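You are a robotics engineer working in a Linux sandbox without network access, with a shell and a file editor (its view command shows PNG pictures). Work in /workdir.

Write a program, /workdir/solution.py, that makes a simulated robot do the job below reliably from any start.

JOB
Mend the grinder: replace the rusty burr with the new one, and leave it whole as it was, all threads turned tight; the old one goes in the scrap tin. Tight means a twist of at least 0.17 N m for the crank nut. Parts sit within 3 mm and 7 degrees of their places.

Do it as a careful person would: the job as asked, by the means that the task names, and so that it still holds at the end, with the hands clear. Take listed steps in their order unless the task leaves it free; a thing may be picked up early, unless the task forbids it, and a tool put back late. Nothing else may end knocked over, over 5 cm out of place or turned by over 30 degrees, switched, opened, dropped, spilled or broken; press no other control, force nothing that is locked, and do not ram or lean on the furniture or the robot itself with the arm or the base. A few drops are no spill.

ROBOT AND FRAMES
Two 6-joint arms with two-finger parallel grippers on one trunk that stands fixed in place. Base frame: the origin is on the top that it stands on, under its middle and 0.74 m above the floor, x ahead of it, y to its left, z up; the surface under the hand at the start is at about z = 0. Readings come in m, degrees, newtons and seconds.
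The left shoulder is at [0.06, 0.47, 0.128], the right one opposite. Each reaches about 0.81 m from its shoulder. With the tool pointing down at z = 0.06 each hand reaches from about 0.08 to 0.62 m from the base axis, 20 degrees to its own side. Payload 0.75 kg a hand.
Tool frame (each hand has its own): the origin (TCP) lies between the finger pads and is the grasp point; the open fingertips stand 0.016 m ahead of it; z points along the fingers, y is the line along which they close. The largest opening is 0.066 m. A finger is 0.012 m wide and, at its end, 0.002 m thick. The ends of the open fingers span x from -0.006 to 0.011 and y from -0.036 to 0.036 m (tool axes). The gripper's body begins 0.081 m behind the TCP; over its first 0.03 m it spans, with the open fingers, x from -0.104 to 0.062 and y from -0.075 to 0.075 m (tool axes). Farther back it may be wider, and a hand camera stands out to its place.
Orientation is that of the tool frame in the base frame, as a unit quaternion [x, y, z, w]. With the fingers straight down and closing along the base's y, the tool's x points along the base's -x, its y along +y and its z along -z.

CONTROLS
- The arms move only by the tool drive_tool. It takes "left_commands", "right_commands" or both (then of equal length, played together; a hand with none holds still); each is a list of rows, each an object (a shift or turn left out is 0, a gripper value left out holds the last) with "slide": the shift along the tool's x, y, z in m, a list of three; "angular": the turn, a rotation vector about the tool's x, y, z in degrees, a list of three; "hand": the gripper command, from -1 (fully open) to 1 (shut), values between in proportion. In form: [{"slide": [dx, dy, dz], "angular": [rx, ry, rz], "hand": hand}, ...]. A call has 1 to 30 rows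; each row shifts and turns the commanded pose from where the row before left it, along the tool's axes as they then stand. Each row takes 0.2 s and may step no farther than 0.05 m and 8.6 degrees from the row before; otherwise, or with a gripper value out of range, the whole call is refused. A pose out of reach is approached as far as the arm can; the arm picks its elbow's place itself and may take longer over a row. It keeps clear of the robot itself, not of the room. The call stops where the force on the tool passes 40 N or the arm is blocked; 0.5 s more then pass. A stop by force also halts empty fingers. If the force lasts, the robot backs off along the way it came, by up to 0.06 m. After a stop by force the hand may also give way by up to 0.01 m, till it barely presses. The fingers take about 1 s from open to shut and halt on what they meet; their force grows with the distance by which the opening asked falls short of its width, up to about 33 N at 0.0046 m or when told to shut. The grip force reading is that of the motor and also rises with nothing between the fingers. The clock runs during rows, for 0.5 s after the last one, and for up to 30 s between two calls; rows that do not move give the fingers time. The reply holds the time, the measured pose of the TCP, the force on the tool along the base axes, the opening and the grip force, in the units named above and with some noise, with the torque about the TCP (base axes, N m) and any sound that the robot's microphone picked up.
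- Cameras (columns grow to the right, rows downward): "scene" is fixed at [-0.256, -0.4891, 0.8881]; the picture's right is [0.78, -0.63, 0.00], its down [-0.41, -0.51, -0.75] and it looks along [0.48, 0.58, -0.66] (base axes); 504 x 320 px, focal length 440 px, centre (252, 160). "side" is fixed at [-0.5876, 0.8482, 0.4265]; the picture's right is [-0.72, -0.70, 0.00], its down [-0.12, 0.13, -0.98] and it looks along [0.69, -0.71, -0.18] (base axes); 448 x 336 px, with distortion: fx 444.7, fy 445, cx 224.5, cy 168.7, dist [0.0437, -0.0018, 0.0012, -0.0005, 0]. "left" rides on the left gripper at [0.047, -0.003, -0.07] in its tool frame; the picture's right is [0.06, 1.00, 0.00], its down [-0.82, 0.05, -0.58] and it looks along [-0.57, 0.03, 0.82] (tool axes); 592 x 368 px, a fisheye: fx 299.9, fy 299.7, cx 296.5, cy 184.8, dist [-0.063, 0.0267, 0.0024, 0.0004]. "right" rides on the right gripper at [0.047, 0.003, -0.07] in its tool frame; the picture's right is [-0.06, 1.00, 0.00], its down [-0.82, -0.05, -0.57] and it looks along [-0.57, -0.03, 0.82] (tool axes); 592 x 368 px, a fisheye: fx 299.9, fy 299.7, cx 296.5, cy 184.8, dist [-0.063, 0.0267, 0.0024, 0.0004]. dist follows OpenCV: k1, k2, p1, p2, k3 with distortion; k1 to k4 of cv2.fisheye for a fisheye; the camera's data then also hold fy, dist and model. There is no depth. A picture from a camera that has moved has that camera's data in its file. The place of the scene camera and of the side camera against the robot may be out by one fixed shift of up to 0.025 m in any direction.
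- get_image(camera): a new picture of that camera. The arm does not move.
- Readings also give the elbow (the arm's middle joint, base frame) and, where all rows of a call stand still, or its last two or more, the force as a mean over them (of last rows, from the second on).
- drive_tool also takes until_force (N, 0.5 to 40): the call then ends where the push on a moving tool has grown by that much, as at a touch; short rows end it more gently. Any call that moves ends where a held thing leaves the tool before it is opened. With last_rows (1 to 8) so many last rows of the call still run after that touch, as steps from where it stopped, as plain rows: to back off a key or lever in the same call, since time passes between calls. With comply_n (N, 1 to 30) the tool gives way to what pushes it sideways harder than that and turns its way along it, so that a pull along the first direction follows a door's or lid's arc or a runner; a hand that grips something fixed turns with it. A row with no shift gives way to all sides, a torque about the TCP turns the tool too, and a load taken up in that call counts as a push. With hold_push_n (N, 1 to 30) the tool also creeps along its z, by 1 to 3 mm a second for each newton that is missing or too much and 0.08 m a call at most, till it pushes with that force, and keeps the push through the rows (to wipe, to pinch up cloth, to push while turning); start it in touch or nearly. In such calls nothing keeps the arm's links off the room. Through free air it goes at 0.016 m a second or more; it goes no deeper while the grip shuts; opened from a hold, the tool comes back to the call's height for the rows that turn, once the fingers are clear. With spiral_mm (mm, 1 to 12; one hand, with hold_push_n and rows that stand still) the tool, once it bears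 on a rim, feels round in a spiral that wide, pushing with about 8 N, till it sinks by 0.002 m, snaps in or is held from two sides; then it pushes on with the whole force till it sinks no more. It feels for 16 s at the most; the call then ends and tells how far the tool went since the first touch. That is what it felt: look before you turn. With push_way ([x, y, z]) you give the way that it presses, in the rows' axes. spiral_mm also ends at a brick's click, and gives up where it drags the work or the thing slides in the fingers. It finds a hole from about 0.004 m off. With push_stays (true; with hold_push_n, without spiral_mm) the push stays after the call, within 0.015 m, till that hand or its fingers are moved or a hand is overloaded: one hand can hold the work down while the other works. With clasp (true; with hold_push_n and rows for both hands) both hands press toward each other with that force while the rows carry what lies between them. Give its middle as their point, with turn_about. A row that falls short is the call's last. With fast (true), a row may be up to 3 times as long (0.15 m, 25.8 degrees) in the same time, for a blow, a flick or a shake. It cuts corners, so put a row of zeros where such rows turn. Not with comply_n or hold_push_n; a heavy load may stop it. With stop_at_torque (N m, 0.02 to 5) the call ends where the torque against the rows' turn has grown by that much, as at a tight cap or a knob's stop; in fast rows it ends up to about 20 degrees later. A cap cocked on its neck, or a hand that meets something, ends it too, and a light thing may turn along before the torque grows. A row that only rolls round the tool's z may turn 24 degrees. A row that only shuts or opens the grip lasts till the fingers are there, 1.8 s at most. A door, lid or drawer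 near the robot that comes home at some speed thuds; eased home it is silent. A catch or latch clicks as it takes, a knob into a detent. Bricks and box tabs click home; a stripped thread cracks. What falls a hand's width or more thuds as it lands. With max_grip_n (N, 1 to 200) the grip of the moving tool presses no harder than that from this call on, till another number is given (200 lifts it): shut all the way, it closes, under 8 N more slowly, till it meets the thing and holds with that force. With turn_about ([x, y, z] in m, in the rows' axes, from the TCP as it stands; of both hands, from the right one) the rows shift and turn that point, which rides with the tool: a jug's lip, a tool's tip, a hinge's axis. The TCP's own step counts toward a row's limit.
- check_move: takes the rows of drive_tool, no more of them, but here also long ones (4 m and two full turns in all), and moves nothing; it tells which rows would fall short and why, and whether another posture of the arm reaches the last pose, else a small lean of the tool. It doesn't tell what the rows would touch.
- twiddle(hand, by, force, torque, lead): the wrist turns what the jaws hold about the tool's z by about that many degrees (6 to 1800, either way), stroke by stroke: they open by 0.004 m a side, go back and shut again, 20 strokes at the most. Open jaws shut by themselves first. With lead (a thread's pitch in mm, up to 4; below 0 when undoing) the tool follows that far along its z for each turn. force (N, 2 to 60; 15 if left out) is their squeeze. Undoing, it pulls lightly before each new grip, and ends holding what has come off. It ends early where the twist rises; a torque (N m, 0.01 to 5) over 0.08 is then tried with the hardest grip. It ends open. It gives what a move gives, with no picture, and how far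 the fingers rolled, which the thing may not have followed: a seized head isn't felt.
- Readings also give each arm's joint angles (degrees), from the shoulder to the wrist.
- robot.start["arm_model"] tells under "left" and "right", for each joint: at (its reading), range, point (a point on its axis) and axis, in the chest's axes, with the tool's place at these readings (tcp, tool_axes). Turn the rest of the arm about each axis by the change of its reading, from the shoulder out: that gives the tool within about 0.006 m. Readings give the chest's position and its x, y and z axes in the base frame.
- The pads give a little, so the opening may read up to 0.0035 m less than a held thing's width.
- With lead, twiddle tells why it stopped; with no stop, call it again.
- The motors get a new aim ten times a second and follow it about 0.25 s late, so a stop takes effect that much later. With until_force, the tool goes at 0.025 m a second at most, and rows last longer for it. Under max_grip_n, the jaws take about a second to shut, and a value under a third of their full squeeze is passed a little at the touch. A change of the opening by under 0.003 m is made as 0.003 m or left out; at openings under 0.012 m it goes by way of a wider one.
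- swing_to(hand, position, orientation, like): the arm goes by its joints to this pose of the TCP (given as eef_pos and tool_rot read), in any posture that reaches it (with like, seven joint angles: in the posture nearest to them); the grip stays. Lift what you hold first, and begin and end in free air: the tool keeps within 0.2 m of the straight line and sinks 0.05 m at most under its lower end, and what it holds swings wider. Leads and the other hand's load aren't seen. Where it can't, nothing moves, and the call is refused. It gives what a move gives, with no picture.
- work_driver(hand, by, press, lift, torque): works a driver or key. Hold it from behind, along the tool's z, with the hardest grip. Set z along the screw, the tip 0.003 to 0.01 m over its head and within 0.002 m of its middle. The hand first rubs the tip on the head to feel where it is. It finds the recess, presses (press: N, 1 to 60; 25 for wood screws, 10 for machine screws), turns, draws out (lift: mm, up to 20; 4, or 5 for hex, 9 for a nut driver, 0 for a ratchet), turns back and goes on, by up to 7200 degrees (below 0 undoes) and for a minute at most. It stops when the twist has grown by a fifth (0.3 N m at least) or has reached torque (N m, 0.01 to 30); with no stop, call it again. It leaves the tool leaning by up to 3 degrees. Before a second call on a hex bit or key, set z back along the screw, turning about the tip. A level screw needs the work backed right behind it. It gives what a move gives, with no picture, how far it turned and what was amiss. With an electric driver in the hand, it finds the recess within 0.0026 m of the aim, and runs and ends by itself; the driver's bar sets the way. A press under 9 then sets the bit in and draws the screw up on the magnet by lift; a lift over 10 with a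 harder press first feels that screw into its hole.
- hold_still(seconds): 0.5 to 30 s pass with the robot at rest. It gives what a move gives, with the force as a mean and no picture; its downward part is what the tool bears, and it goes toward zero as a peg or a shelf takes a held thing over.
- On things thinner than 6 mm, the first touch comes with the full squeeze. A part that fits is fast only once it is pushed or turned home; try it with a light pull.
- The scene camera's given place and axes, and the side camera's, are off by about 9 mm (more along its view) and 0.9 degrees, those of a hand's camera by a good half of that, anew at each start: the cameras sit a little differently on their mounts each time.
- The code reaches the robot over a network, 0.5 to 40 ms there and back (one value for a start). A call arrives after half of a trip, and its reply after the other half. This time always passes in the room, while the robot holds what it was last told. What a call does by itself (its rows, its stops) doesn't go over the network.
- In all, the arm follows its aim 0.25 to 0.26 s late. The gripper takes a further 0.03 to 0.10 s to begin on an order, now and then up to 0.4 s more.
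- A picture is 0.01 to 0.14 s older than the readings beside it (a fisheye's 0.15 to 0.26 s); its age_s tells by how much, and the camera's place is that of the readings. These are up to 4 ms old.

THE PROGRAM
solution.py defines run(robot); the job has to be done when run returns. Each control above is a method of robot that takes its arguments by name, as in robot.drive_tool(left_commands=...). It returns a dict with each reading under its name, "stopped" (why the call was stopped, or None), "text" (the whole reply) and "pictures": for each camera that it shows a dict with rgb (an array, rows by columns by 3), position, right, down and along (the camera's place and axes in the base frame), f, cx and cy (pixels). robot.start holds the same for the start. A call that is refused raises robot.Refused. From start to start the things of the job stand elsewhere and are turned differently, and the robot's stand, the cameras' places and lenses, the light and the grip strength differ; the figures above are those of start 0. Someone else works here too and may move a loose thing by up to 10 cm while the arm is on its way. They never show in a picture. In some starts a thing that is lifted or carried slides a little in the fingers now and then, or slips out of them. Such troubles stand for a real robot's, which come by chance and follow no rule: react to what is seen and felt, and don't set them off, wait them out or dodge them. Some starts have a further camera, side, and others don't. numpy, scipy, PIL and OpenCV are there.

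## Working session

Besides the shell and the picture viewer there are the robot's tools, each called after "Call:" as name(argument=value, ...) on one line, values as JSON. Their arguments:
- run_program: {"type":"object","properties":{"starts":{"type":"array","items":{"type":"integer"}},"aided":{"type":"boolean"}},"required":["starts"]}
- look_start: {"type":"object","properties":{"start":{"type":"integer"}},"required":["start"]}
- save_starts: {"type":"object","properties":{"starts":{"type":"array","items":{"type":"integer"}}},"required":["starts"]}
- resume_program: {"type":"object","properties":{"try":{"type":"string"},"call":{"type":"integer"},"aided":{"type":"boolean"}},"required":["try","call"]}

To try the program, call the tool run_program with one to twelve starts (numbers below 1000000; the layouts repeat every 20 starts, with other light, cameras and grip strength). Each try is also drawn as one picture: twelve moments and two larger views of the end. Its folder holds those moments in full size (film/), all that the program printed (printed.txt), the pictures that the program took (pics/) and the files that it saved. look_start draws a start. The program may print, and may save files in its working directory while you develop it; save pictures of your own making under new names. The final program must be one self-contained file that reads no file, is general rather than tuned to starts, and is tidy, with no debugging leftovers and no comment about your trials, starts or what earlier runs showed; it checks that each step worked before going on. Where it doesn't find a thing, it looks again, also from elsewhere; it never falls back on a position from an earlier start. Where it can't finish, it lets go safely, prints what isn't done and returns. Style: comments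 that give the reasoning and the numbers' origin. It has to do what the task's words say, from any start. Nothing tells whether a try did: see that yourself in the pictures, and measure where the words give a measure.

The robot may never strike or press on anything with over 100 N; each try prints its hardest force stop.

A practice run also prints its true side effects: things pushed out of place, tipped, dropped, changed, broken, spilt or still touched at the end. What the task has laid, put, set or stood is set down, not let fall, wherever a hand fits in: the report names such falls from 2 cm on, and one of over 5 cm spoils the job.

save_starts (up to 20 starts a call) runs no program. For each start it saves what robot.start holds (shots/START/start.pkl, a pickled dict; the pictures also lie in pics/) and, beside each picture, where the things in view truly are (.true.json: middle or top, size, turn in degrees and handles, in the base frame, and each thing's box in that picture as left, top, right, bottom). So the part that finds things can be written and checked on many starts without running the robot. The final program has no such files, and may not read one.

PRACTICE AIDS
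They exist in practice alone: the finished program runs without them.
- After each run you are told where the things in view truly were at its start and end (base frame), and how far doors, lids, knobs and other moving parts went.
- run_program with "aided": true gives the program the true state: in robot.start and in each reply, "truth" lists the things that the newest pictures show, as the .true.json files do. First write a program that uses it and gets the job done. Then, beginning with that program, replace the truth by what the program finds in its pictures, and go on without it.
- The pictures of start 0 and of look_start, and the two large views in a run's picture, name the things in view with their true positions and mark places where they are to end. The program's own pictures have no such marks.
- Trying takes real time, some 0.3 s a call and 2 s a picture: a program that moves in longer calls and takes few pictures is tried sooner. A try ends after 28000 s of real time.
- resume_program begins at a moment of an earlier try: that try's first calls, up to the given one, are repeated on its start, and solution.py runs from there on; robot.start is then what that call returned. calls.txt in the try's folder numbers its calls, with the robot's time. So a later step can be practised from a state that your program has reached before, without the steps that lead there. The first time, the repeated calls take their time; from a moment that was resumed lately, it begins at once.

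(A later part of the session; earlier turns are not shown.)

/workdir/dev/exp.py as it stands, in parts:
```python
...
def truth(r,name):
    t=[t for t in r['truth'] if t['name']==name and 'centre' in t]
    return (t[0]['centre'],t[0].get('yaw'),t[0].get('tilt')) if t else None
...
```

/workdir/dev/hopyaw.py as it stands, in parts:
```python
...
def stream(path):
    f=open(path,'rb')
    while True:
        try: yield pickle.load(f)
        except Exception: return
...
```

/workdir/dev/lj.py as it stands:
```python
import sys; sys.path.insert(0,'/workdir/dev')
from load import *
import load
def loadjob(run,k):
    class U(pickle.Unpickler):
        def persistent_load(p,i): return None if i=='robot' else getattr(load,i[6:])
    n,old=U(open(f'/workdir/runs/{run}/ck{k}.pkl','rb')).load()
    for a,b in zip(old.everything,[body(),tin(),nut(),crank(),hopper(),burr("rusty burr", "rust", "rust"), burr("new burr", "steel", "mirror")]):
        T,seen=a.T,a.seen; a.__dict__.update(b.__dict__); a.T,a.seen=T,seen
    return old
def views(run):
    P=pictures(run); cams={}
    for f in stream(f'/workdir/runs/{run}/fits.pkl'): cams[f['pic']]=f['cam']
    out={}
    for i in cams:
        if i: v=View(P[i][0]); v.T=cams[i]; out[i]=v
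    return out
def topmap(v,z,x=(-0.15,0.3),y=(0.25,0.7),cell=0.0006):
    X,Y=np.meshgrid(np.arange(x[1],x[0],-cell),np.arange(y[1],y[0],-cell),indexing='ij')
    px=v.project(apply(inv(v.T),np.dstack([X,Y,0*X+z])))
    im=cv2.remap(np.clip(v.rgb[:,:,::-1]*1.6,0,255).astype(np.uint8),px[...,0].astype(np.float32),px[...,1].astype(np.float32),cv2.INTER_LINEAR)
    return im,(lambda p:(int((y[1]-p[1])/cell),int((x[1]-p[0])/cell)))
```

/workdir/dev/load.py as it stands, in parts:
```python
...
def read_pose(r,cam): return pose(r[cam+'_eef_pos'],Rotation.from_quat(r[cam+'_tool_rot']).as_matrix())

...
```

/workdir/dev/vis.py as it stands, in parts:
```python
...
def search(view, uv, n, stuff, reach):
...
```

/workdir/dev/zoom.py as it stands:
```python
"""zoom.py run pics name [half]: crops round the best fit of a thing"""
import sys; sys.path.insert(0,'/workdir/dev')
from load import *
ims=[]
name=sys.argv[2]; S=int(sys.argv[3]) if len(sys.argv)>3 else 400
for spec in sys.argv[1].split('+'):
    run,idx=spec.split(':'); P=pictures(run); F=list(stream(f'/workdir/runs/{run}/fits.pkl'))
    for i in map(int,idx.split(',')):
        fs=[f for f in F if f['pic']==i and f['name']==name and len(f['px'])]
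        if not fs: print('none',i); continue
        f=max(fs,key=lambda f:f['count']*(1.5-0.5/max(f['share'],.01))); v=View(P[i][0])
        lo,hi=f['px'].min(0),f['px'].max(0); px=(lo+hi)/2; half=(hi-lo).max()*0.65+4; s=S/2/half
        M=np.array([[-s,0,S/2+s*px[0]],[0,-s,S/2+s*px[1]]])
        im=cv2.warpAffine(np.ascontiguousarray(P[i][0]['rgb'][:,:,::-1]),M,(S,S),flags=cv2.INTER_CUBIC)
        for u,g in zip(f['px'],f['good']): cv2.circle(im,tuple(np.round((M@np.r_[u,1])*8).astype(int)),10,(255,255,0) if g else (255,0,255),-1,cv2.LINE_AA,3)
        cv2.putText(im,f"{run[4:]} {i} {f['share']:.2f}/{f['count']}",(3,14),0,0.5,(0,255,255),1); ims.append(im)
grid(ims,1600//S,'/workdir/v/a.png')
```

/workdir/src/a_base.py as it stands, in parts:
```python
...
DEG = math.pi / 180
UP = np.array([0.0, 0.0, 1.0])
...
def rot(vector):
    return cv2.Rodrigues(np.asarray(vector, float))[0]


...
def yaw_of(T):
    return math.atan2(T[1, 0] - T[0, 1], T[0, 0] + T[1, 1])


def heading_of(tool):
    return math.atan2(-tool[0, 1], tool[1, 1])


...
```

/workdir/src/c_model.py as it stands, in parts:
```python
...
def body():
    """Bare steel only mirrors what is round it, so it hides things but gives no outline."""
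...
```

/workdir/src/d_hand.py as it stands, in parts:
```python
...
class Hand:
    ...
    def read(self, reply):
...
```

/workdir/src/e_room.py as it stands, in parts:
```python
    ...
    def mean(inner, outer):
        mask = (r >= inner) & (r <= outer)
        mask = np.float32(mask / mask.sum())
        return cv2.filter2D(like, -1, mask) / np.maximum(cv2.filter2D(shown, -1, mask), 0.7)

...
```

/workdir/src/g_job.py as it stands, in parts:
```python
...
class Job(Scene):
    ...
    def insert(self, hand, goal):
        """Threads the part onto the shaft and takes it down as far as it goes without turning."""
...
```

Call:
run_program(starts=[26,25,27,28,29,30,31,32,33,34,35,36], aided=true)

```text
start 26: the program ran to its end; ended at 485 s after 291 calls; force stops 0; side effects: none; picture: runs/026_start26/film.png
truly, at the start (base frame, m): new burr middle [0.165, 0.362, 0.011], turned -178.0 degrees; grinder hopper middle [0.195, 0.05, 0.138], turned -90.0 degrees; grinder crank middle [0.195, 0.008, 0.189], turned -90.0 degrees; crank nut middle [0.195, 0.05, 0.188], turned -90.0 degrees; rusty burr middle [0.195, 0.05, 0.108], turned -90.0 degrees; scrap tin top [0.136, -0.172, 0.004], turned -53.0 degrees; leaflet middle [0.435, 0.114, 0.133], turned -94.0 degrees; grinder drawer middle [0.177, 0.05, 0.028], slid to 0.0 (shut 0.0, open 0.065)
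truly, at the end (base frame, m): new burr middle [0.165, 0.362, 0.011], turned -178.0 degrees; grinder hopper middle [0.282, 0.419, 0.031], turned -11.0 degrees; grinder crank middle [0.208, 0.22, 0.02], turned -28.0 degrees; crank nut middle [0.09, 0.197, 0.007], turned -59.0 degrees; rusty burr middle [0.133, -0.173, 0.015], turned -120.0 degrees; scrap tin top [0.136, -0.172, 0.004], turned -53.0 degrees; grinder drawer middle [0.177, 0.05, 0.028], slid to 0.0 (shut 0.0, open 0.065); leaflet middle [0.435, 0.114, 0.133], turned -94.0 degrees
truly, parts that move: grinder drawer slides from 0 (shut) to 65 (open) mm: 0 at the start, 0 to 0 on the way, 0 at the end
Trying again: the hopper slipped out of the fingers.
Trying again: the fingers did not close on the new burr.
Trying again: the new burr does not lie as it did.
Trying again: the new burr does not lie as it did.
Trying again: the new burr does not lie as it did.
Trying again: the fingers did not close on the new burr.
Stopped: row 1 steps farther than a row can; nothing moved. Not done: seat the new burr; put the hopper back; put the crank back; screw the crank nut tight; see that all is in its place.
The left hand is not clear yet: row 2 steps farther than a row can; nothing moved.
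The left hand is not clear yet: row 2 steps farther than a row can; nothing moved.
The left hand is not clear yet: row 2 steps farther than a row can; nothing moved.

start 25: the program ran to its end; ended at 800 s after 470 calls; force stops 0; side effects: none; picture: runs/026_start25/film.png
truly, at the start (base frame, m): new burr middle [0.359, 0.216, 0.011], turned 31.0 degrees; grinder hopper middle [0.295, 0.05, 0.138], turned -90.0 degrees; grinder crank middle [0.295, 0.008, 0.189], turned -90.0 degrees; crank nut middle [0.295, 0.05, 0.188], turned -90.0 degrees; rusty burr middle [0.295, 0.05, 0.108], turned -90.0 degrees; scrap tin top [0.41, -0.21, 0.004], turned -73.0 degrees; scrap tin middle [0.41, -0.21, 0.013], turned -73.0 degrees
truly, at the end (base frame, m): new burr middle [0.295, 0.051, 0.108], turned 90.0 degrees; grinder hopper middle [0.295, 0.051, 0.138], turned -90.0 degrees; grinder crank middle [0.295, 0.008, 0.189], turned -91.0 degrees; crank nut middle [0.295, 0.05, 0.189], turned -21.0 degrees; rusty burr middle [0.409, -0.208, 0.015], turned -121.0 degrees; scrap tin top [0.41, -0.21, 0.004], turned -73.0 degrees; scrap tin middle [0.41, -0.21, 0.013], turned -73.0 degrees
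truly, parts that move: grinder drawer slides from 0 (shut) to 65 (open) mm: 0 at the start, 0 to 0 on the way, 0 at the end

start 27: the program ran to its end; ended at 1355 s after 806 calls; force stops 0; side effects: none; picture: runs/026_start27/film.png
truly, at the start (base frame, m): new burr middle [0.385, 0.011, 0.011], turned -174.0 degrees; grinder hopper middle [0.245, -0.05, 0.138], turned -90.0 degrees; grinder crank middle [0.245, -0.092, 0.189], turned -90.0 degrees; crank nut middle [0.245, -0.05, 0.188], turned -90.0 degrees; rusty burr middle [0.245, -0.05, 0.108], turned -90.0 degrees; scrap tin top [0.388, -0.254, 0.004], turned -89.0 degrees; scrap tin middle [0.388, -0.254, 0.013], turned -89.0 degrees; grinder drawer middle [0.227, -0.05, 0.028], slid to 0.0 (shut 0.0, open 0.065)
truly, at the end (base frame, m): new burr middle [0.245, -0.05, 0.108], turned -90.0 degrees; grinder hopper middle [0.244, -0.05, 0.138], turned -94.0 degrees; grinder crank middle [0.245, -0.092, 0.189], turned -90.0 degrees; crank nut middle [0.245, -0.05, 0.189], turned 132.0 degrees; rusty burr middle [0.386, -0.254, 0.015], turned -150.0 degrees; scrap tin top [0.388, -0.254, 0.004], turned -89.0 degrees; scrap tin middle [0.388, -0.254, 0.013], turned -89.0 degrees
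truly, parts that move: grinder drawer slides from 0 (shut) to 65 (open) mm: 0 at the start, 0 to 0 on the way, 0 at the end
Trying again: the crank does not go on.
Trying again: the crank nut does not go on.

start 28: the program ran to its end; ended at 856 s after 507 calls; force stops 0; side effects: none; picture: runs/026_start28/film.png
truly, at the start (base frame, m): new burr middle [0.279, 0.257, 0.011], turned 103.0 degrees; grinder hopper middle [0.295, 0.1, 0.138], turned -90.0 degrees; grinder crank middle [0.295, 0.058, 0.189], turned -90.0 degrees; crank nut middle [0.295, 0.1, 0.188], turned -90.0 degrees; rusty burr middle [0.295, 0.1, 0.108], turned -90.0 degrees; scrap tin top [0.186, -0.209, 0.004], turned -67.0 degrees; grinder drawer middle [0.277, 0.1, 0.028], slid to 0.0 (shut 0.0, open 0.065); leaflet middle [0.516, 0.11, 0.133], turned -88.0 degrees; scrap tin middle [0.186, -0.209, 0.013], turned -67.0 degrees
truly, at the end (base frame, m): new burr middle [0.295, 0.1, 0.108], turned 90.0 degrees; grinder hopper middle [0.295, 0.1, 0.138], turned -90.0 degrees; grinder crank middle [0.295, 0.058, 0.189], turned -90.0 degrees; crank nut middle [0.295, 0.1, 0.189], turned -21.0 degrees; rusty burr middle [0.184, -0.207, 0.015], turned -60.0 degrees; scrap tin top [0.186, -0.209, 0.004], turned -67.0 degrees; scrap tin middle [0.186, -0.209, 0.013], turned -67.0 degrees
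truly, parts that move: grinder drawer slides from 0 (shut) to 65 (open) mm: 0 at the start, 0 to 0 on the way, 0 at the end

start 29: the program ran to its end; ended at 803 s after 486 calls; force stops 0; side effects: none; picture: runs/026_start29/film.png
truly, at the start (base frame, m): new burr middle [0.225, 0.262, 0.011], turned 99.0 degrees; grinder hopper middle [0.245, 0.0, 0.138], turned -90.0 degrees; grinder crank middle [0.245, -0.042, 0.189], turned -90.0 degrees; crank nut middle [0.245, 0.0, 0.188], turned -90.0 degrees; rusty burr middle [0.245, 0.0, 0.108], turned -90.0 degrees; scrap tin top [0.32, -0.222, 0.004], turned -79.0 degrees; grinder drawer middle [0.227, 0.0, 0.028], slid to 0.0 (shut 0.0, open 0.065); scrap tin middle [0.32, -0.222, 0.013], turned -79.0 degrees; leaflet middle [0.551, 0.001, 0.133], turned -75.0 degrees
truly, at the end (base frame, m): new burr middle [0.245, 0.0, 0.108], turned 90.0 degrees; grinder hopper middle [0.245, 0.0, 0.138], turned -89.0 degrees; grinder crank middle [0.245, -0.042, 0.189], turned -90.0 degrees; crank nut middle [0.245, 0.0, 0.189], turned -16.0 degrees; rusty burr middle [0.319, -0.22, 0.015], turned -151.0 degrees; scrap tin top [0.32, -0.222, 0.004], turned -79.0 degrees; scrap tin middle [0.32, -0.222, 0.013], turned -79.0 degrees
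truly, parts that move: grinder drawer slides from 0 (shut) to 65 (open) mm: 0 at the start, 0 to 0 on the way, 0 at the end

start 30: the program ran to its end; ended at 841 s after 522 calls; force stops 0; side effects: none; picture: runs/026_start30/film.png
truly, at the start (base frame, m): new burr middle [0.238, 0.152, 0.011], turned -138.0 degrees; grinder hopper middle [0.245, 0.0, 0.138], turned -90.0 degrees; grinder crank middle [0.245, -0.042, 0.189], turned -90.0 degrees; crank nut middle [0.245, 0.0, 0.188], turned -90.0 degrees; rusty burr middle [0.245, 0.0, 0.108], turned -90.0 degrees; scrap tin top [0.344, -0.18, 0.004], turned -114.0 degrees; grinder drawer middle [0.227, 0.0, 0.028], slid to 0.0 (shut 0.0, open 0.065); scrap tin middle [0.344, -0.18, 0.013], turned -114.0 degrees
truly, at the end (base frame, m): new burr middle [0.245, 0.0, 0.108], turned -90.0 degrees; grinder hopper middle [0.244, 0.0, 0.138], turned -91.0 degrees; grinder crank middle [0.244, -0.042, 0.189], turned -91.0 degrees; crank nut middle [0.245, 0.0, 0.189], turned -22.0 degrees; rusty burr middle [0.347, -0.179, 0.015], turned -123.0 degrees; scrap tin top [0.344, -0.18, 0.004], turned -114.0 degrees; scrap tin middle [0.344, -0.18, 0.013], turned -114.0 degrees
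truly, parts that move: grinder drawer slides from 0 (shut) to 65 (open) mm: 0 at the start, 0 to 0 on the way, 0 at the end
Trying again: the rusty burr slipped out of the fingers.

start 31: the program ran to its end; ended at 2051 s after 1280 calls; force stops 2, the hardest at 49 N; side effects: none; picture: runs/026_start31/film.png
truly, at the start (base frame, m): new burr middle [0.219, 0.198, 0.011], turned -88.0 degrees; grinder hopper middle [0.295, 0.05, 0.138], turned -90.0 degrees; grinder crank middle [0.295, 0.008, 0.189], turned -90.0 degrees; crank nut middle [0.295, 0.05, 0.188], turned -90.0 degrees; rusty burr middle [0.295, 0.05, 0.108], turned -90.0 degrees; scrap tin top [0.404, -0.145, 0.004], turned -123.0 degrees; grinder drawer middle [0.277, 0.05, 0.028], slid to 0.0 (shut 0.0, open 0.065); leaflet middle [0.532, 0.181, 0.133], turned -99.0 degrees
truly, at the end (base frame, m): new burr middle [0.295, 0.05, 0.108], turned -91.0 degrees; grinder hopper middle [0.295, 0.049, 0.138], turned -145.0 degrees; grinder crank middle [0.294, 0.008, 0.189], turned -91.0 degrees; crank nut middle [0.295, 0.05, 0.188], turned 62.0 degrees; rusty burr middle [0.403, -0.142, 0.015], turned -120.0 degrees; scrap tin top [0.404, -0.145, 0.004], turned -123.0 degrees; leaflet middle [0.532, 0.181, 0.133], turned -99.0 degrees
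truly, parts that move: grinder drawer slides from 0 (shut) to 65 (open) mm: 0 at the start, 0 to 0 on the way, 0 at the end
Trying again: the crank slipped out of the fingers.
Trying again: the new burr slipped out of the fingers.
Trying again: the new burr is not where it was.
Trying again: the left arm stopped in row 16 (left hand): the force on the tool passed its limit at 49 N (the readings are from after the stop); the commanded pose is now the measured one.
Trying again: the left arm stopped in row 14 (left hand): the force on the tool passed its limit at 40 N (the readings are from after the stop); the commanded pose is now the measured one.
Trying again: the crank nut does not go on.

start 32: the program ran to its end; ended at 1615 s after 945 calls; force stops 0; side effects: spice nut is still touched; spice nut does not stay where it was left; picture: runs/026_start32/film.png
truly, at the start (base frame, m): new burr middle [0.205, 0.163, 0.011], turned -80.0 degrees; grinder hopper middle [0.295, 0.0, 0.138], turned -90.0 degrees; grinder crank middle [0.295, -0.042, 0.189], turned -90.0 degrees; crank nut middle [0.295, 0.0, 0.188], turned -90.0 degrees; rusty burr middle [0.295, 0.0, 0.108], turned -90.0 degrees; scrap tin top [0.24, -0.174, 0.004], turned -77.0 degrees; grinder drawer middle [0.277, 0.0, 0.028], slid to 0.0 (shut 0.0, open 0.065); scrap tin middle [0.24, -0.174, 0.013], turned -77.0 degrees; leaflet middle [0.555, 0.119, 0.133], turned -99.0 degrees
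truly, at the end (base frame, m): new burr middle [0.295, 0.0, 0.108], turned -90.0 degrees; grinder hopper middle [0.295, 0.0, 0.138], turned -90.0 degrees; grinder crank middle [0.295, -0.043, 0.187], turned -90.0 degrees; crank nut middle [0.296, -0.001, 0.202], turned -35.0 degrees; rusty burr middle [0.241, -0.173, 0.015], turned -120.0 degrees; scrap tin top [0.24, -0.174, 0.004], turned -77.0 degrees; grinder drawer middle [0.277, 0.0, 0.028], slid to 0.0 (shut 0.0, open 0.065); scrap tin middle [0.24, -0.174, 0.013], turned -77.0 degrees; leaflet middle [0.555, 0.119, 0.133], turned -99.0 degrees
truly, parts that move: grinder drawer slides from 0 (shut) to 65 (open) mm: 0 at the start, 0 to 0 on the way, 0 at the end
Trying again: the hopper does not go on.
Trying again: the hopper does not go on.
Trying again: the hopper does not go on.
Trying again: the crank nut does not go on.
Trying again: the crank nut does not go on.
Trying again: the crank nut does not go home.
Trying again: the right hand has no clear way to [ 0.29 -0.    0.22].
Trying again: the right hand has no clear way to [ 0.39 -0.2   0.05].
Trying again: the right hand has no clear way to [ 0.39 -0.2   0.05].
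Trying again: the right hand has no clear way to [ 0.39 -0.2   0.05].
Trying again: the right hand has no clear way to [ 0.39 -0.2   0.05].
Trying again: the right hand has no clear way to [ 0.39 -0.2   0.05].
Trying again: the right hand has no clear way to [ 0.39 -0.2   0.05].
Trying again: the right hand has no clear way to [ 0.39 -0.2   0.05].
Stopped: the crank nut could not be brought to the seat. Not done: see that all is in its place.
The right hand is not clear yet: the right hand has no clear way to [ 0.39 -0.2   0.05].
The right hand is not clear yet: the right hand has no clear way to [ 0.39 -0.2   0.06].
The right hand is not clear yet: the right hand has no clear way to [ 0.39 -0.2   0.06].

start 33: the program ran to its end; ended at 847 s after 499 calls; force stops 0; side effects: none; picture: runs/026_start33/film.png
truly, at the start (base frame, m): new burr middle [0.355, 0.114, 0.011], turned 16.0 degrees; grinder hopper middle [0.245, 0.0, 0.138], turned -90.0 degrees; grinder crank middle [0.245, -0.042, 0.189], turned -90.0 degrees; crank nut middle [0.245, 0.0, 0.188], turned -90.0 degrees; rusty burr middle [0.245, 0.0, 0.108], turned -90.0 degrees; scrap tin top [0.298, -0.256, 0.004], turned -54.0 degrees; grinder drawer middle [0.227, 0.0, 0.028], slid to 0.0 (shut 0.0, open 0.065); scrap tin middle [0.298, -0.256, 0.013], turned -54.0 degrees; leaflet middle [0.587, -0.075, 0.133], turned -93.0 degrees
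truly, at the end (base frame, m): new burr middle [0.245, 0.001, 0.108], turned 90.0 degrees; grinder hopper middle [0.245, 0.0, 0.138], turned -91.0 degrees; grinder crank middle [0.245, -0.042, 0.189], turned -91.0 degrees; crank nut middle [0.245, 0.0, 0.189], turned -22.0 degrees; rusty burr middle [0.299, -0.259, 0.015], turned -119.0 degrees; scrap tin top [0.298, -0.256, 0.004], turned -54.0 degrees; scrap tin middle [0.298, -0.256, 0.013], turned -54.0 degrees
truly, parts that move: grinder drawer slides from 0 (shut) to 65 (open) mm: 0 at the start, 0 to 0 on the way, 0 at the end

start 34: the program ran to its end; ended at 952 s after 560 calls; force stops 0; side effects: none; picture: runs/026_start34/film.png
truly, at the start (base frame, m): new burr middle [0.19, 0.18, 0.011], turned -51.0 degrees; grinder hopper middle [0.295, 0.05, 0.138], turned -90.0 degrees; grinder crank middle [0.295, 0.008, 0.189], turned -90.0 degrees; crank nut middle [0.295, 0.05, 0.188], turned -90.0 degrees; rusty burr middle [0.295, 0.05, 0.108], turned -90.0 degrees; scrap tin top [0.231, -0.226, 0.004], turned -70.0 degrees; grinder drawer middle [0.277, 0.05, 0.028], slid to 0.0 (shut 0.0, open 0.065); scrap tin middle [0.231, -0.226, 0.013], turned -70.0 degrees
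truly, at the end (base frame, m): new burr middle [0.295, 0.05, 0.108], turned -90.0 degrees; grinder hopper middle [0.296, 0.05, 0.138], turned -89.0 degrees; grinder crank middle [0.295, 0.008, 0.189], turned -90.0 degrees; crank nut middle [0.295, 0.05, 0.189], turned -42.0 degrees; rusty burr middle [0.229, -0.225, 0.015], turned -120.0 degrees; scrap tin top [0.231, -0.226, 0.004], turned -70.0 degrees; scrap tin middle [0.231, -0.226, 0.013], turned -70.0 degrees
truly, parts that move: grinder drawer slides from 0 (shut) to 65 (open) mm: 0 at the start, 0 to 0 on the way, 0 at the end
Trying again: the crank nut does not go on.
Trying again: the crank nut does not go on.

start 35: the program ran to its end; ended at 872 s after 510 calls; force stops 0; side effects: none; picture: runs/026_start35/film.png
truly, at the start (base frame, m): new burr middle [0.309, 0.208, 0.011], turned -171.0 degrees; grinder hopper middle [0.295, 0.05, 0.138], turned -90.0 degrees; grinder crank middle [0.295, 0.008, 0.189], turned -90.0 degrees; crank nut middle [0.295, 0.05, 0.188], turned -90.0 degrees; rusty burr middle [0.295, 0.05, 0.108], turned -90.0 degrees; scrap tin top [0.288, -0.215, 0.004], turned -114.0 degrees; grinder drawer middle [0.277, 0.05, 0.028], slid to 0.0 (shut 0.0, open 0.065); scrap tin middle [0.288, -0.215, 0.013], turned -114.0 degrees; leaflet middle [0.563, 0.08, 0.133], turned -80.0 degrees
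truly, at the end (base frame, m): new burr middle [0.295, 0.049, 0.108], turned -90.0 degrees; grinder hopper middle [0.295, 0.049, 0.138], turned -90.0 degrees; grinder crank middle [0.295, 0.008, 0.189], turned -91.0 degrees; crank nut middle [0.295, 0.05, 0.189], turned -16.0 degrees; rusty burr middle [0.291, -0.213, 0.015], turned -89.0 degrees; scrap tin top [0.288, -0.215, 0.004], turned -114.0 degrees; scrap tin middle [0.288, -0.215, 0.013], turned -114.0 degrees
truly, parts that move: grinder drawer slides from 0 (shut) to 65 (open) mm: 0 at the start, 0 to 0 on the way, 0 at the end
Trying again: the rusty burr slipped out of the fingers.

start 36: the program ran to its end; ended at 780 s after 472 calls; force stops 0; side effects: none; picture: runs/026_start36/film.png
truly, at the start (base frame, m): new burr middle [0.063, 0.24, 0.011], turned -167.0 degrees; grinder hopper middle [0.295, 0.05, 0.138], turned -90.0 degrees; grinder crank middle [0.295, 0.008, 0.189], turned -90.0 degrees; crank nut middle [0.295, 0.05, 0.188], turned -90.0 degrees; rusty burr middle [0.295, 0.05, 0.108], turned -90.0 degrees; scrap tin top [0.238, -0.222, 0.004], turned -111.0 degrees; grinder drawer middle [0.277, 0.05, 0.028], slid to 0.0 (shut 0.0, open 0.065); leaflet middle [0.532, 0.006, 0.133], turned -109.0 degrees; scrap tin middle [0.238, -0.222, 0.013], turned -111.0 degrees
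truly, at the end (base frame, m): new burr middle [0.295, 0.049, 0.108], turned -90.0 degrees; grinder hopper middle [0.295, 0.049, 0.138], turned -90.0 degrees; grinder crank middle [0.295, 0.008, 0.189], turned -90.0 degrees; crank nut middle [0.295, 0.05, 0.189], turned -17.0 degrees; rusty burr middle [0.234, -0.223, 0.015], turned -120.0 degrees; scrap tin top [0.238, -0.222, 0.004], turned -111.0 degrees; scrap tin middle [0.238, -0.222, 0.013], turned -111.0 degrees
truly, parts that move: grinder drawer slides from 0 (shut) to 65 (open) mm: 0 at the start, 0 to 0 on the way, 0 at the end
```

```bash
cd /workdir; for s in 32 34; do echo "#### $s"; awk '/===== screw/{f=1} f' runs/026_start$s/out.txt | grep -vE "known|blob|bite|stroke|checkpoint" | head -62 | cut -c1-190; done
```

```text
#### 32
[464 p63 787s] ===== screw the crank nut tight
[467 p64 793s]   note crank nut at [ 390.3 -200.5    6.3] yaw -50.5 tilt 0.0 | truth@467 [ 394. -195.    7.] yaw 21.0 tilt 0
[467 p64 793s] plan crank nut seat right 0.87 turn 60 lean 0 seat 0
[471 p65 799s]   note crank nut at [ 389.2 -200.7    8.1] yaw -50.5 tilt 0.0 | truth@471 [ 394. -195.    7.] yaw 21.0 tilt 0
[474 p66 802s]   note crank nut at [ 390.1 -200.8    6.2] yaw -50.5 tilt 0.0 | truth@474 [ 394. -195.    7.] yaw 21.0 tilt 0
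[478 p66 806s]   at grip [ 0.45 -0.33 -0.08  0.25 -0.11 -0.21]
[482 p67 810s]   weigh crank nut [ 0.77  0.02 -0.52 -0.19  2.53 -0.01] 0.97 73
[486 p68 821s]   calibrate right [-0.53 -1.37 -0.23 -0.16  0.21 -0.16] 0.84 135
[486 p68 821s]   weigh crank nut [ 0.03 -0.05 -0.04 -0.06 -0.    0.04] 0.96 72
[489 p68 823s]   over gate [-0.23 -0.36 16.   -0.12  0.13  0.28] at [293.7  -4.  204. ] yaw -0.2 tilt 0.2 | truth@489 [295.   1. 203.] yaw 72.0 tilt 2
[490 p68 824s]     creep 14.0 [ 0.34 -1.59 18.24 -0.34 -0.18  0.22] [ 0.5 -0.5  0.4]
[491 p68 828s]     wiggle 0.8 0 [-0.59  0.27 15.24  0.21 -0.01  0.33] [-1.8 -6.1 -2.5]
[492 p68 828s]     creep 13.2 [ 0.26 -0.43 15.06 -0.05  0.17  0.31] [ -5.2 -11.8  -5.2]
[493 p68 829s]     creep 11.2 [ 0.89  0.13 14.51 -0.26  0.13 -0.11] [ -5.4 -11.7  -3.1]
[494 p68 832s]     wiggle 0.8 0 [ 1.99 -1.38 14.56  0.27 -0.07  0.1 ] [ -5.9 -10.2  -4.4]
[495 p68 836s]     wiggle 0.8 3 [ 2.1  -1.47 14.57  0.2  -0.2   1.41] [ -6.3 -10.1  -4.5]
[496 p68 839s]     wiggle 0.8 -3 [ 0.58 -1.05 13.96  0.27 -0.1  -1.61] [ -6.3 -12.7  -4.9]
[497 p68 842s]     wiggle 1.6 0 [ 0.22 -0.84 10.83 -0.3  -0.    0.15] [ -7.7 -12.1  -4.7]
[497 p68 842s]   home [ 0.22 -0.84 10.83 -0.3  -0.    0.15] at [294.2  -4.5 198.8] yaw -0.4 tilt 0.3 | truth@497 [295.   1. 198.] yaw 72.0 tilt 0
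[547 p68 991s]   stopped: stopped in row 5 (right hand): the torque grew by the amount asked; the commanded pose is now the measured one
[556 p68 1000s]   tight 0.09 [0.   0.28 0.26] 0.0238
[562 p69 1008s]   calibrate right [ 0.45  1.62  0.64  0.01 -0.23  0.09] 0.72 241
[562 p69 1008s]   mounted crank nut [ 0.12 -0.16  1.05  0.48  0.77  0.  ] 0.9 at [294.2  -3.9 189. ] yaw -0.5 tilt 0.9 | truth@562 [295.   0. 189.] yaw -88.0 tilt 0
[562 p69 1008s] ===== see that all is in its place
[564 p70 1009s]   calibrate right [ 0.22 -0.07 -0.45  0.1  -0.   -0.06] 0.94 122
[564 p70 1009s]   mounted hopper [-1.95 -1.94  2.62 -1.64  2.17 -2.13] 0.65 at [293.2  -4.3 140.6] yaw -2.6 tilt 2.7 | truth@564 [295.   0. 138.] yaw 0.0 tilt 0
[566 p71 1012s]   calibrate right [ 0.03  0.18 -0.48  0.06 -0.08 -0.27] 0.89 127
[566 p71 1012s]   mounted crank [-0.16  0.46  0.63  1.15  1.68  0.33] 0.89 at [294.3 -45.6 188.8] yaw -0.2 tilt 2.0 | truth@566 [294. -42. 189.] yaw -1.0 tilt 0
[568 p72 1014s]   calibrate right [-0.07  0.19 -0.19 -0.02 -0.1  -0.17] 0.89 126
[568 p72 1014s]   mounted crank nut [ 0.03 -0.05  1.63  0.49  0.67  0.  ] 0.86 at [294.1  -3.8 189.6] yaw -0.5 tilt 0.8 | truth@568 [295.   0. 189.] yaw -88.0 tilt 0
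[568 p72 1014s] plan crank nut table right 3.84 turn 60 lean 0 table 0
[571 p73 1020s] parking crank nut [ 0.39 -0.2   0.01] 9 1.54 1.54
[575 p74 1025s]   calibrate right [ 0.19 -0.13 -0.18 -0.1  -0.01 -0.34] 0.91 132
[581 p75 1032s]   at grip [ 0.18  0.38  0.9  -0.02 -0.13  0.02]
[618 p75 1125s]   pull 0.1543926116125971 [ -6.6 -16.4 -15.8]
[625 p75 1143s]   pull 0.14834960107709683 [ -7.5 -15.1  -9.1]
[632 p75 1158s]   stopped: stopped in row 20 (right hand): the torque grew by the amount asked; the commanded pose is now the measured on
[634 p75 1160s]   pull 0.4785004633139356 [ -7.3 -15.8 -13.9]
[646 p75 1175s]   pull 10.493671720527592 [ -4.4 -10.9  -5.4]
[649 p76 1177s]   weigh crank nut [ 0.92 -0.24  6.14  0.37  1.71  0.5 ] 0.88 67
[653 p77 1189s]   weigh crank nut [ 0.31  0.21 -0.46 -0.3   0.51 -0.01] 0.86 65
[655 p77 1192s]   down [ 0.68  0.27  0.84  0.18 -0.32  0.17] 3 [-0.1  0.9 11.2]
[661 p78 1198s]   note crank nut at [ 389.8 -199.4    8.4] yaw -50.5 tilt 0.0 | truth@661 [ 394. -194.    7.] yaw -34.0 tilt 0
[661 p78 1198s] plan crank table right 3.39 turn 90 lean 12 table 0
[664 p79 1205s] parking crank [ 0.09 -0.2   0.02] 84 1.25 1.25
[668 p80 1210s]   calibrate right [-1.19 -0.25  0.74  0.09  0.14  0.48] 0.93 108
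[674 p81 1218s]   at grip [ 0.3   0.34  0.59 -0.3   0.26  0.08]
[678 p82 1223s]   weigh crank [ 1.71 -0.45 -1.87  0.1   2.76  0.02] 0.67 52
[682 p83 1231s]   weigh crank [-0.2  -0.08  0.75  0.04 -6.03  0.82] 1.0 79
[685 p83 1235s]   down [-0.19  1.43  0.18  0.25  0.03 -0.42] 3 [-0.9 -2.7 15.8]
[691 p84 1246s]   note crank at [  88.8 -198.1   20.8] yaw -6.0 tilt 0.0 | truth@691 [  93. -198.   20.] yaw -5.0 tilt 0
[691 p84 1246s] plan hopper seat right 1.42 turn 90 lean 12 seat 0
[695 p85 1252s]   calibrate right [ 0.29 -0.43  1.17  0.26  0.09  0.14] 0.82 79
[702 p86 1259s]   at grip [-0.21 -0.41 -0.24 -0.08  0.35  0.  ]
[706 p87 1266s]   weigh hopper [ 0.98 -0.57  2.45  1.92 -1.93 -0.75] 0.75 220
[711 p88 1272s]   weigh hopper [-0.03  0.02 -0.04 -0.03  0.1  -0.05] 0.72 213
[713 p88 1274s]   over gate [ 0.15 -0.38 60.09 -0.06  0.15 -0.09] at [294.   -3.7 198.1] yaw -0.6 tilt 0.2 | truth@713 [295.   1. 198.] yaw 0.0 tilt 0
[714 p88 1274s]     creep 58.1 [-0.14  0.41 56.48 -0.08  0.31 -0.22] [4.3 6.9 0.8]
[715 p88 1275s]     creep 56.1 [-0.48 -1.09 55.36 -0.54  0.39 -0.13] [-0.8 -2.7 -4.6]
[716 p88 1276s]     creep 54.1 [ 0.19  0.29 59.02 -0.03  0.01 -0.07] [-1.2 -2.1 -3.1]
[717 p88 1279s]     wiggle 0.8 0 [-0.94 -0.08 53.1  -0.06  0.06  0.26] [ 0.8 -0.8 -4.3]
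[719 p88 1281s]     creep 42.6 [-0.82 -0.34 43.78 -0.   -0.03  0.06] [2.3 5.4 0.9]
#### 34
[370 p52 596s] ===== screw the crank nut tight
[373 p53 600s]   note crank nut at [351.4 218.5   6.3] yaw 18.7 tilt 0.0 | truth@373 [355. 219.   7.] yaw 47.0 tilt 0
[373 p53 600s] plan crank nut seat left 0.1 turn -60 lean 0 seat 0
[377 p54 606s]   note crank nut at [352.  217.9   6.3] yaw 18.7 tilt 0.0 | truth@377 [355. 219.   7.] yaw 47.0 tilt 0
[380 p55 609s]   note crank nut at [351.5 218.1   6.7] yaw 18.7 tilt 0.0 | truth@380 [355. 219.   7.] yaw 47.0 tilt 0
[384 p55 613s]   at grip [-0.25 -0.38 -0.03  0.18  0.13  0.08]
[388 p56 617s]   weigh crank nut [ 0.97 -0.04 -1.33  0.14  2.23  0.03] 0.94 68
[392 p57 627s]   calibrate left [-0.34 -0.09  1.59  0.08  0.85 -0.12] 0.86 193
[392 p57 627s]   weigh crank nut [ 0.23 -0.03 -0.2   0.04  0.63 -0.  ] 0.99 73
[393 p57 628s]   over gate [-0.23 -0.18 17.85  0.8  -0.   -0.06] at [291.8  49.8 205.9] yaw -0.3 tilt 0.8 | truth@393 [296.  49. 205.] yaw 28.0 tilt 2
[394 p57 629s]     creep 15.9 [-0.47 -1.74 16.3   0.4   0.1  -0.09] [ 5.1 -9.5  3.1]
[395 p57 629s]     creep 13.9 [-0.62 -1.32 15.12 -0.2   0.24  0.03] [  5.1 -10.7   3.9]
[396 p57 630s]     creep 11.9 [-0.51 -0.8  15.1  -0.4  -0.01  0.01] [ 4.3 -9.5  6.2]
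[397 p57 633s]     wiggle 0.8 0 [ 0.24 -1.28 14.98 -0.03 -0.22 -0.19] [ 0.2 -1.6  7.7]
[398 p57 637s]     wiggle 0.8 3 [-0.33 -1.56 14.94 -0.38 -0.02  1.54] [ 0.2 -1.7  8.8]
[399 p57 640s]     wiggle 0.8 -3 [-0.11 -1.7  14.73 -0.15 -0.06 -1.7 ] [ 0.9 -3.8  9. ]
[400 p57 643s]     wiggle 1.6 0 [ 0.96 -2.29 14.79 -0.26 -0.18 -0.33] [ 3.8 -9.5  5.6]
[401 p57 647s]     wiggle 1.6 3 [ 1.38 -1.89 14.97 -0.29 -0.12  2.77] [ 3.6 -7.   3.7]
[402 p57 650s]     wiggle 1.6 -3 [ 1.03 -2.68 14.97 -0.57  0.03 -3.22] [  4.9 -10.2   6.7]
[403 p57 653s]     wiggle 2.6 0 [ 2.59 -1.92 14.8  -0.22 -0.26 -0.17] [ 3.4 -7.2  5.3]
[404 p57 657s]     wiggle 2.6 3 [ 0.95 -3.72 14.92 -0.51 -0.27  4.54] [ 3.2 -9.2  5.3]
[405 p57 660s]     wiggle 2.6 -3 [-0.7  -3.72 14.63 -0.72  0.08 -5.31] [ 3.9 -9.4  6.2]
[405 p57 660s] SETBACK the crank nut does not go on
[410 p58 664s]   weigh crank nut [ 0.31 -0.03 -0.49  0.09  3.01 -0.02] 0.99 71
[413 p59 667s]   calibrate left [-0.18  0.3   0.23  0.64  0.68  0.09] 0.84 179
[413 p59 667s]   weigh crank nut [ 0.01  0.01 -0.01 -0.05  0.08  0.04] 1.0 72
[418 p59 670s]   over gate [ 0.23  0.   14.94  0.2   0.15 -0.03] at [292.3  49.9 202.9] yaw -0.3 tilt 0.3 | truth@418 [297.  49. 202.] yaw 28.0 tilt 3
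[419 p59 671s]     creep 12.9 [ 0.23  0.24 14.96 -0.03  0.03  0.  ] [ 4.  -9.7  2.9]
[420 p59 672s]     creep 10.9 [ 0.13  0.37 14.92 -0.37 -0.15 -0.06] [ 5.6 -9.   5.4]
[421 p59 675s]     wiggle 0.8 0 [-0.15 -1.38 15.27 -0.36 -0.01  0.12] [-5.   6.9 -2.4]
[422 p59 679s]     wiggle 0.8 3 [ 0.38 -1.65 15.26 -0.26 -0.23  1.22] [-5.5  8.  -1.4]
[423 p59 682s]     wiggle 0.8 -3 [-0.86 -1.78 15.32 -0.48  0.01 -2.04] [-5.5  7.6 -2.7]
[424 p59 685s]     wiggle 1.6 0 [ 0.7  -0.4  15.23 -0.12 -0.26 -0.35] [ 4.1 -9.6  4.3]
[425 p59 688s]     wiggle 1.6 3 [ 0.37 -0.85 15.27 -0.18 -0.29  2.67] [ 4.2 -8.8  4.8]
[426 p59 692s]     wiggle 1.6 -3 [-0.4  -1.   15.13 -0.35  0.04 -3.29] [ 3.9 -9.5  5. ]
[427 p59 695s]     wiggle 2.6 0 [ 0.36 -2.14 15.3  -0.62 -0.3  -0.4 ] [ 3.7 -9.4  5. ]
[428 p59 698s]     wiggle 2.6 3 [ 0.47 -1.75 15.22 -0.51 -0.41  4.57] [ 3.4 -9.1  4.8]
[429 p59 702s]     wiggle 2.6 -3 [-0.66 -1.85 15.06 -0.78 -0.01 -5.34] [  4.  -10.    5.3]
[429 p59 702s] SETBACK the crank nut does not go on
[433 p60 705s]   weigh crank nut [-0.04 -0.    0.03 -0.01  1.46  0.01] 0.99 71
[437 p61 716s]   weigh crank nut [-0.37  0.01  0.38  0.04 -0.63 -0.05] 0.97 70
[439 p61 719s]   down [ 0.59 -0.62 -0.49  0.09 -0.05 -0.01] 3 [ 2.4 -1.8  8.7]
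[445 p62 727s]   note crank nut at [345.7 222.5   5.4] yaw 49.1 tilt 0.0 | truth@445 [350. 222.   7.] yaw 70.0 tilt 0
[445 p62 727s] plan crank nut seat left 0.9 turn -90 lean 0 seat 0
[449 p63 732s]   note crank nut at [345.8 223.2   5.5] yaw 49.1 tilt 0.0 | truth@449 [350. 222.   7.] yaw 70.0 tilt 0
[452 p64 735s]   note crank nut at [345.4 222.7   5.5] yaw 49.1 tilt 0.0 | truth@452 [350. 222.   7.] yaw 70.0 tilt 0
[456 p64 739s]   at grip [-0.43  0.09 -0.08  0.18  0.08  0.07]
[460 p65 743s]   weigh crank nut [ 0.77  0.01 -0.85 -0.04  1.83 -0.  ] 0.97 68
[464 p66 753s]   calibrate left [-0.06  0.07 -0.02  0.3   0.38 -0.05] 0.89 195
[464 p66 753s]   weigh crank nut [ 0.54 -0.01  1.15 -0.04  3.43  0.02] 0.99 69
[467 p66 756s]   over gate [-0.09 -0.36 18.14  0.26 -0.21 -0.14] at [292.1  49.6 206.1] yaw 29.6 tilt 0.3 | truth@467 [297.  48. 205.] yaw 45.0 tilt 2
[468 p66 756s]     creep 16.1 [-0.61 -0.83 15.86  0.1   0.02 -0.1 ] [ 5.9 -9.9  3.1]
[469 p66 757s]     creep 14.1 [-0.33  0.02 14.97 -0.03 -0.   -0.01] [ 5.1 -9.5  2.2]
[470 p66 758s]     creep 12.1 [-0.19  0.13 14.88 -0.03  0.02  0.01] [-1.9  1.3  4.2]
[471 p66 758s]     creep 10.1 [-0.11  0.05 14.86 -0.13 -0.03  0.01] [ 0.3 -3.3 13.5]
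[472 p66 762s]     wiggle 0.8 0 [-0.43 -0.85 14.97 -0.07 -0.04 -0.08] [-3.7  3.9  0.4]
[473 p66 765s]     wiggle 0.8 3 [ 0.36 -1.38 14.96 -0.04 -0.28  0.95] [-4.2  5.3  0.3]
[474 p66 768s]     wiggle 0.8 -3 [-0.81 -1.05 15.32 -0.29 -0.21 -1.87] [-3.3  4.8  1.6]
[475 p66 772s]     wiggle 1.6 0 [-0.11 -0.45 15.28 -0.04 -0.25 -0.39] [ 4.4 -9.6  7.4]
[476 p66 775s]     wiggle 1.6 3 [ 0.18 -0.55 15.35 -0.09 -0.32  2.41] [ 5.3 -9.7  6.8]
[477 p66 778s]     wiggle 1.6 -3 [ 0.13 -0.94 15.25 -0.3   0.12 -3.54] [  4.3 -10.1   7.5]
[478 p66 782s]     wiggle 2.6 0 [-1.5   0.61 14.63  0.18  0.06 -0.72] [ 0.1 -3.   5. ]
```

```bash
cd /workdir && python3 dev/zoom.py 026_start34:56,57,59,66+026_start32:68,67 "crank nut" 520
```

```text
(no output)
```

View /workdir/v/a.png

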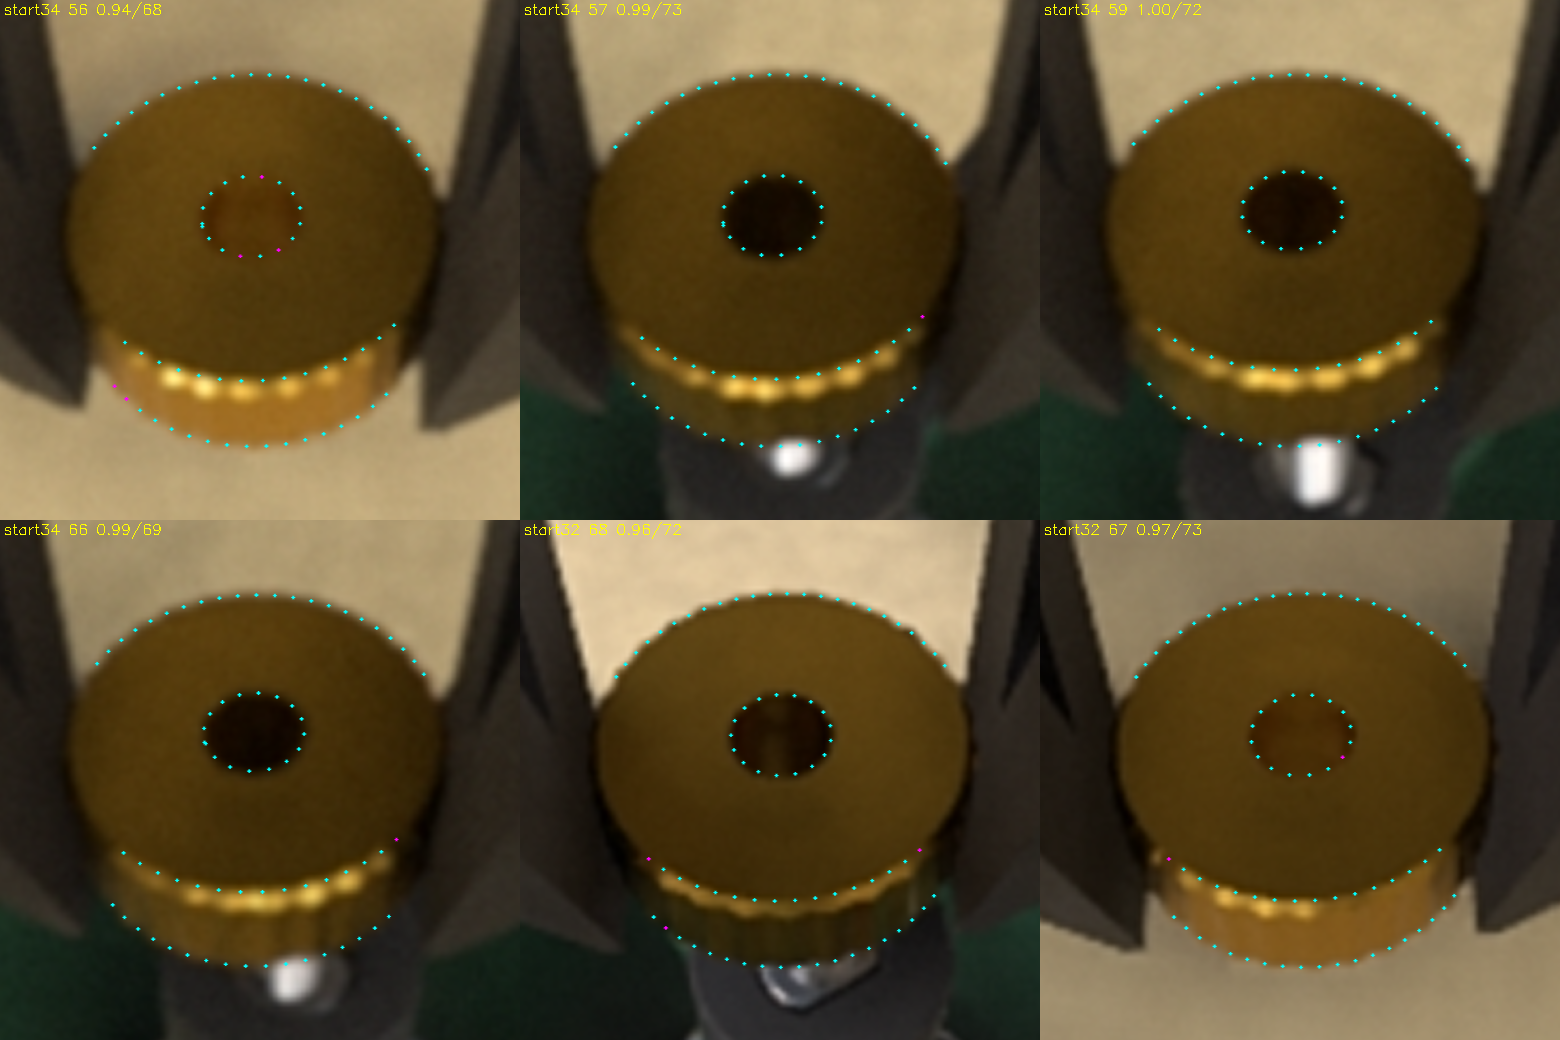

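```bash
cd /workdir && cat > dev/gate.py <<'EOF'
"""error of the part's estimate at the gate, in the hand's heading frame"""
import sys,re; sys.path.insert(0,'/workdir/dev')
from lj import *
num=r'[-\d.e]+'
rows={}
for pat in sys.argv[1].split(','):
  for d in sorted(glob.glob('/workdir/runs/'+pat)):
    run=d.split('/')[-1]; txt=open(d+'/out.txt').read().split('\n')
    try: job=loadjob(run,1)
    except Exception: continue
    B=job.body.T; L=list(stream(d+'/log.pkl'))
    tb=[np.array(t['centre'])*1000 for t in L[0][2]['truth'] if t['name']=='rusty burr' or t['name']=='grinder hopper'][0]
    name=side=None
    for j,l in enumerate(txt):
        m=re.search(r'weigh (.*?) \[',l)
        if m: name=m.group(1)
        m=re.search(r'calibrate (\w+)',l)
        if m: side=m.group(1)
        m=re.search(r'^\[(\d+) .*over gate .* at \[(.*?)\] yaw (\S+) tilt (\S+) \| truth@\d+ \[(.*?)\] yaw (\S+) tilt (\S+)',l)
        if m:
            n=int(m.group(1)); est=np.array(m.group(2).split(),float); tr=np.array(m.group(5).split(),float)
            e=(tr-tb*(1,1,0))-rot(-yaw_of(B)*UP)@(est-B[:3,3]*1000)
            h=heading_of(read_pose(L[n][2],side)); e=rot(-h*UP)@e
            nxt=[x for x in txt[j+1:j+60]]; k=next((i for i,x in enumerate(nxt) if 'home' in x or 'SETBACK' in x),len(nxt)-1)
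            w=sum('wiggle' in x for x in nxt[:k])
            rows.setdefault(name,[]).append((run,side,round(h/DEG),e,float(m.group(7)),w,'FAIL' if 'SETBACK' in nxt[k] else ''))
for name,R in rows.items():
    E=np.array([r[3] for r in R]); print(name,len(R),'mean fwd,left,up',E.mean(0),'std',E.std(0),'tilt',np.mean([r[4] for r in R]).round(1),'wiggled',sum(r[5]>0 for r in R),'failed',sum(r[6]!='' for r in R))
    for r in R:
        if len(sys.argv)>2 and sys.argv[2]==name or r[6]: print('    ',*r)
EOF
python3 dev/gate.py '025_*,026_*' 'crank nut'
```

```text
new burr 18 mean fwd,left,up [-0.32  0.19 -0.47] std [0.37 0.3  0.38] tilt 1.6 wiggled 2 failed 0
hopper 24 mean fwd,left,up [ 0.12 -0.07  0.05] std [0.52 0.6  0.5 ] tilt 0.3 wiggled 12 failed 3
     026_start32 left 4 [ 0.34  0.44 -0.8 ] 1.0 9 FAIL
     026_start32 left 4 [ 0.57  0.92 -0.3 ] 1.0 9 FAIL
     026_start32 left 4 [-0.29  0.08  0.  ] 1.0 10 FAIL
crank 23 mean fwd,left,up [0.53 0.13 0.08] std [1.19 0.68 1.05] tilt 1.0 wiggled 12 failed 1
     026_start27 right 90 [ 2.89 -0.19  0.6 ] 3.0 10 FAIL
crank nut 28 mean fwd,left,up [ 1.34  0.37 -0.78] std [0.48 0.63 0.39] tilt 1.8 wiggled 21 failed 7
     025_start10 right 73 [ 2.01  0.51 -0.8 ] 2.0 0 
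     025_start18 left -60 [ 1.31  1.15 -1.1 ] 2.0 2 
     025_start20 left -61 [ 1.44  0.47 -1.7 ] 2.0 1 
     025_start21 left -61 [ 1.38  0.05 -0.5 ] 2.0 2 
     025_start22 right 74 [ 1.09 -0.16  0.  ] 1.0 0 
     025_start23 left -74 [ 0.98  0.58 -0.8 ] 2.0 1 
     025_start24 right 73 [ 1.49 -0.62 -0.9 ] 2.0 4 
     026_start25 left -58 [ 0.69  0.7  -0.7 ] 2.0 5 
     026_start27 right 61 [ 0.44  1.24 -1.1 ] 1.0 0 
     026_start27 right 61 [ 0.74  0.71 -0.9 ] 2.0 9 FAIL
     026_start27 right 61 [ 1.02  1.44 -0.2 ] 1.0 0 
     026_start28 left -60 [ 0.76  0.   -1.5 ] 2.0 4 
     026_start29 right 59 [ 0.83 -1.27 -0.7 ] 3.0 0 
     026_start30 right 73 [ 1.83  0.87 -0.4 ] 1.0 0 
     026_start31 left -58 [ 1.14  1.21 -0.3 ] 2.0 1 
     026_start31 left -59 [ 0.94  0.17 -0.6 ] 2.0 2 
     026_start31 left -58 [ 1.27  0.31 -0.7 ] 2.0 9 FAIL
     026_start31 left -58 [ 1.15 -0.09 -0.8 ] 2.0 7 
     026_start32 right 62 [ 1.56  0.59 -1.  ] 2.0 5 
     026_start32 right 62 [ 1.96  0.69 -0.7 ] 2.0 9 FAIL
     026_start32 right 62 [ 2.38  0.12 -1.  ] 2.0 9 FAIL
     026_start32 right 78 [ 1.78  0.07 -0.3 ] 0.0 10 FAIL
     026_start33 right 74 [ 1.8  -0.14 -0.1 ] 1.0 0 
     026_start34 left -60 [ 1.14  0.71 -0.9 ] 2.0 9 FAIL
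     026_start34 left -60 [ 1.48  1.09 -0.9 ] 3.0 9 FAIL
     026_start34 left -60 [ 2.19  0.9  -1.1 ] 2.0 8 
     026_start35 left -59 [ 0.96 -0.69 -1.4 ] 2.0 1 
     026_start36 left -57 [ 1.65 -0.32 -0.7 ] 2.0 1 
```

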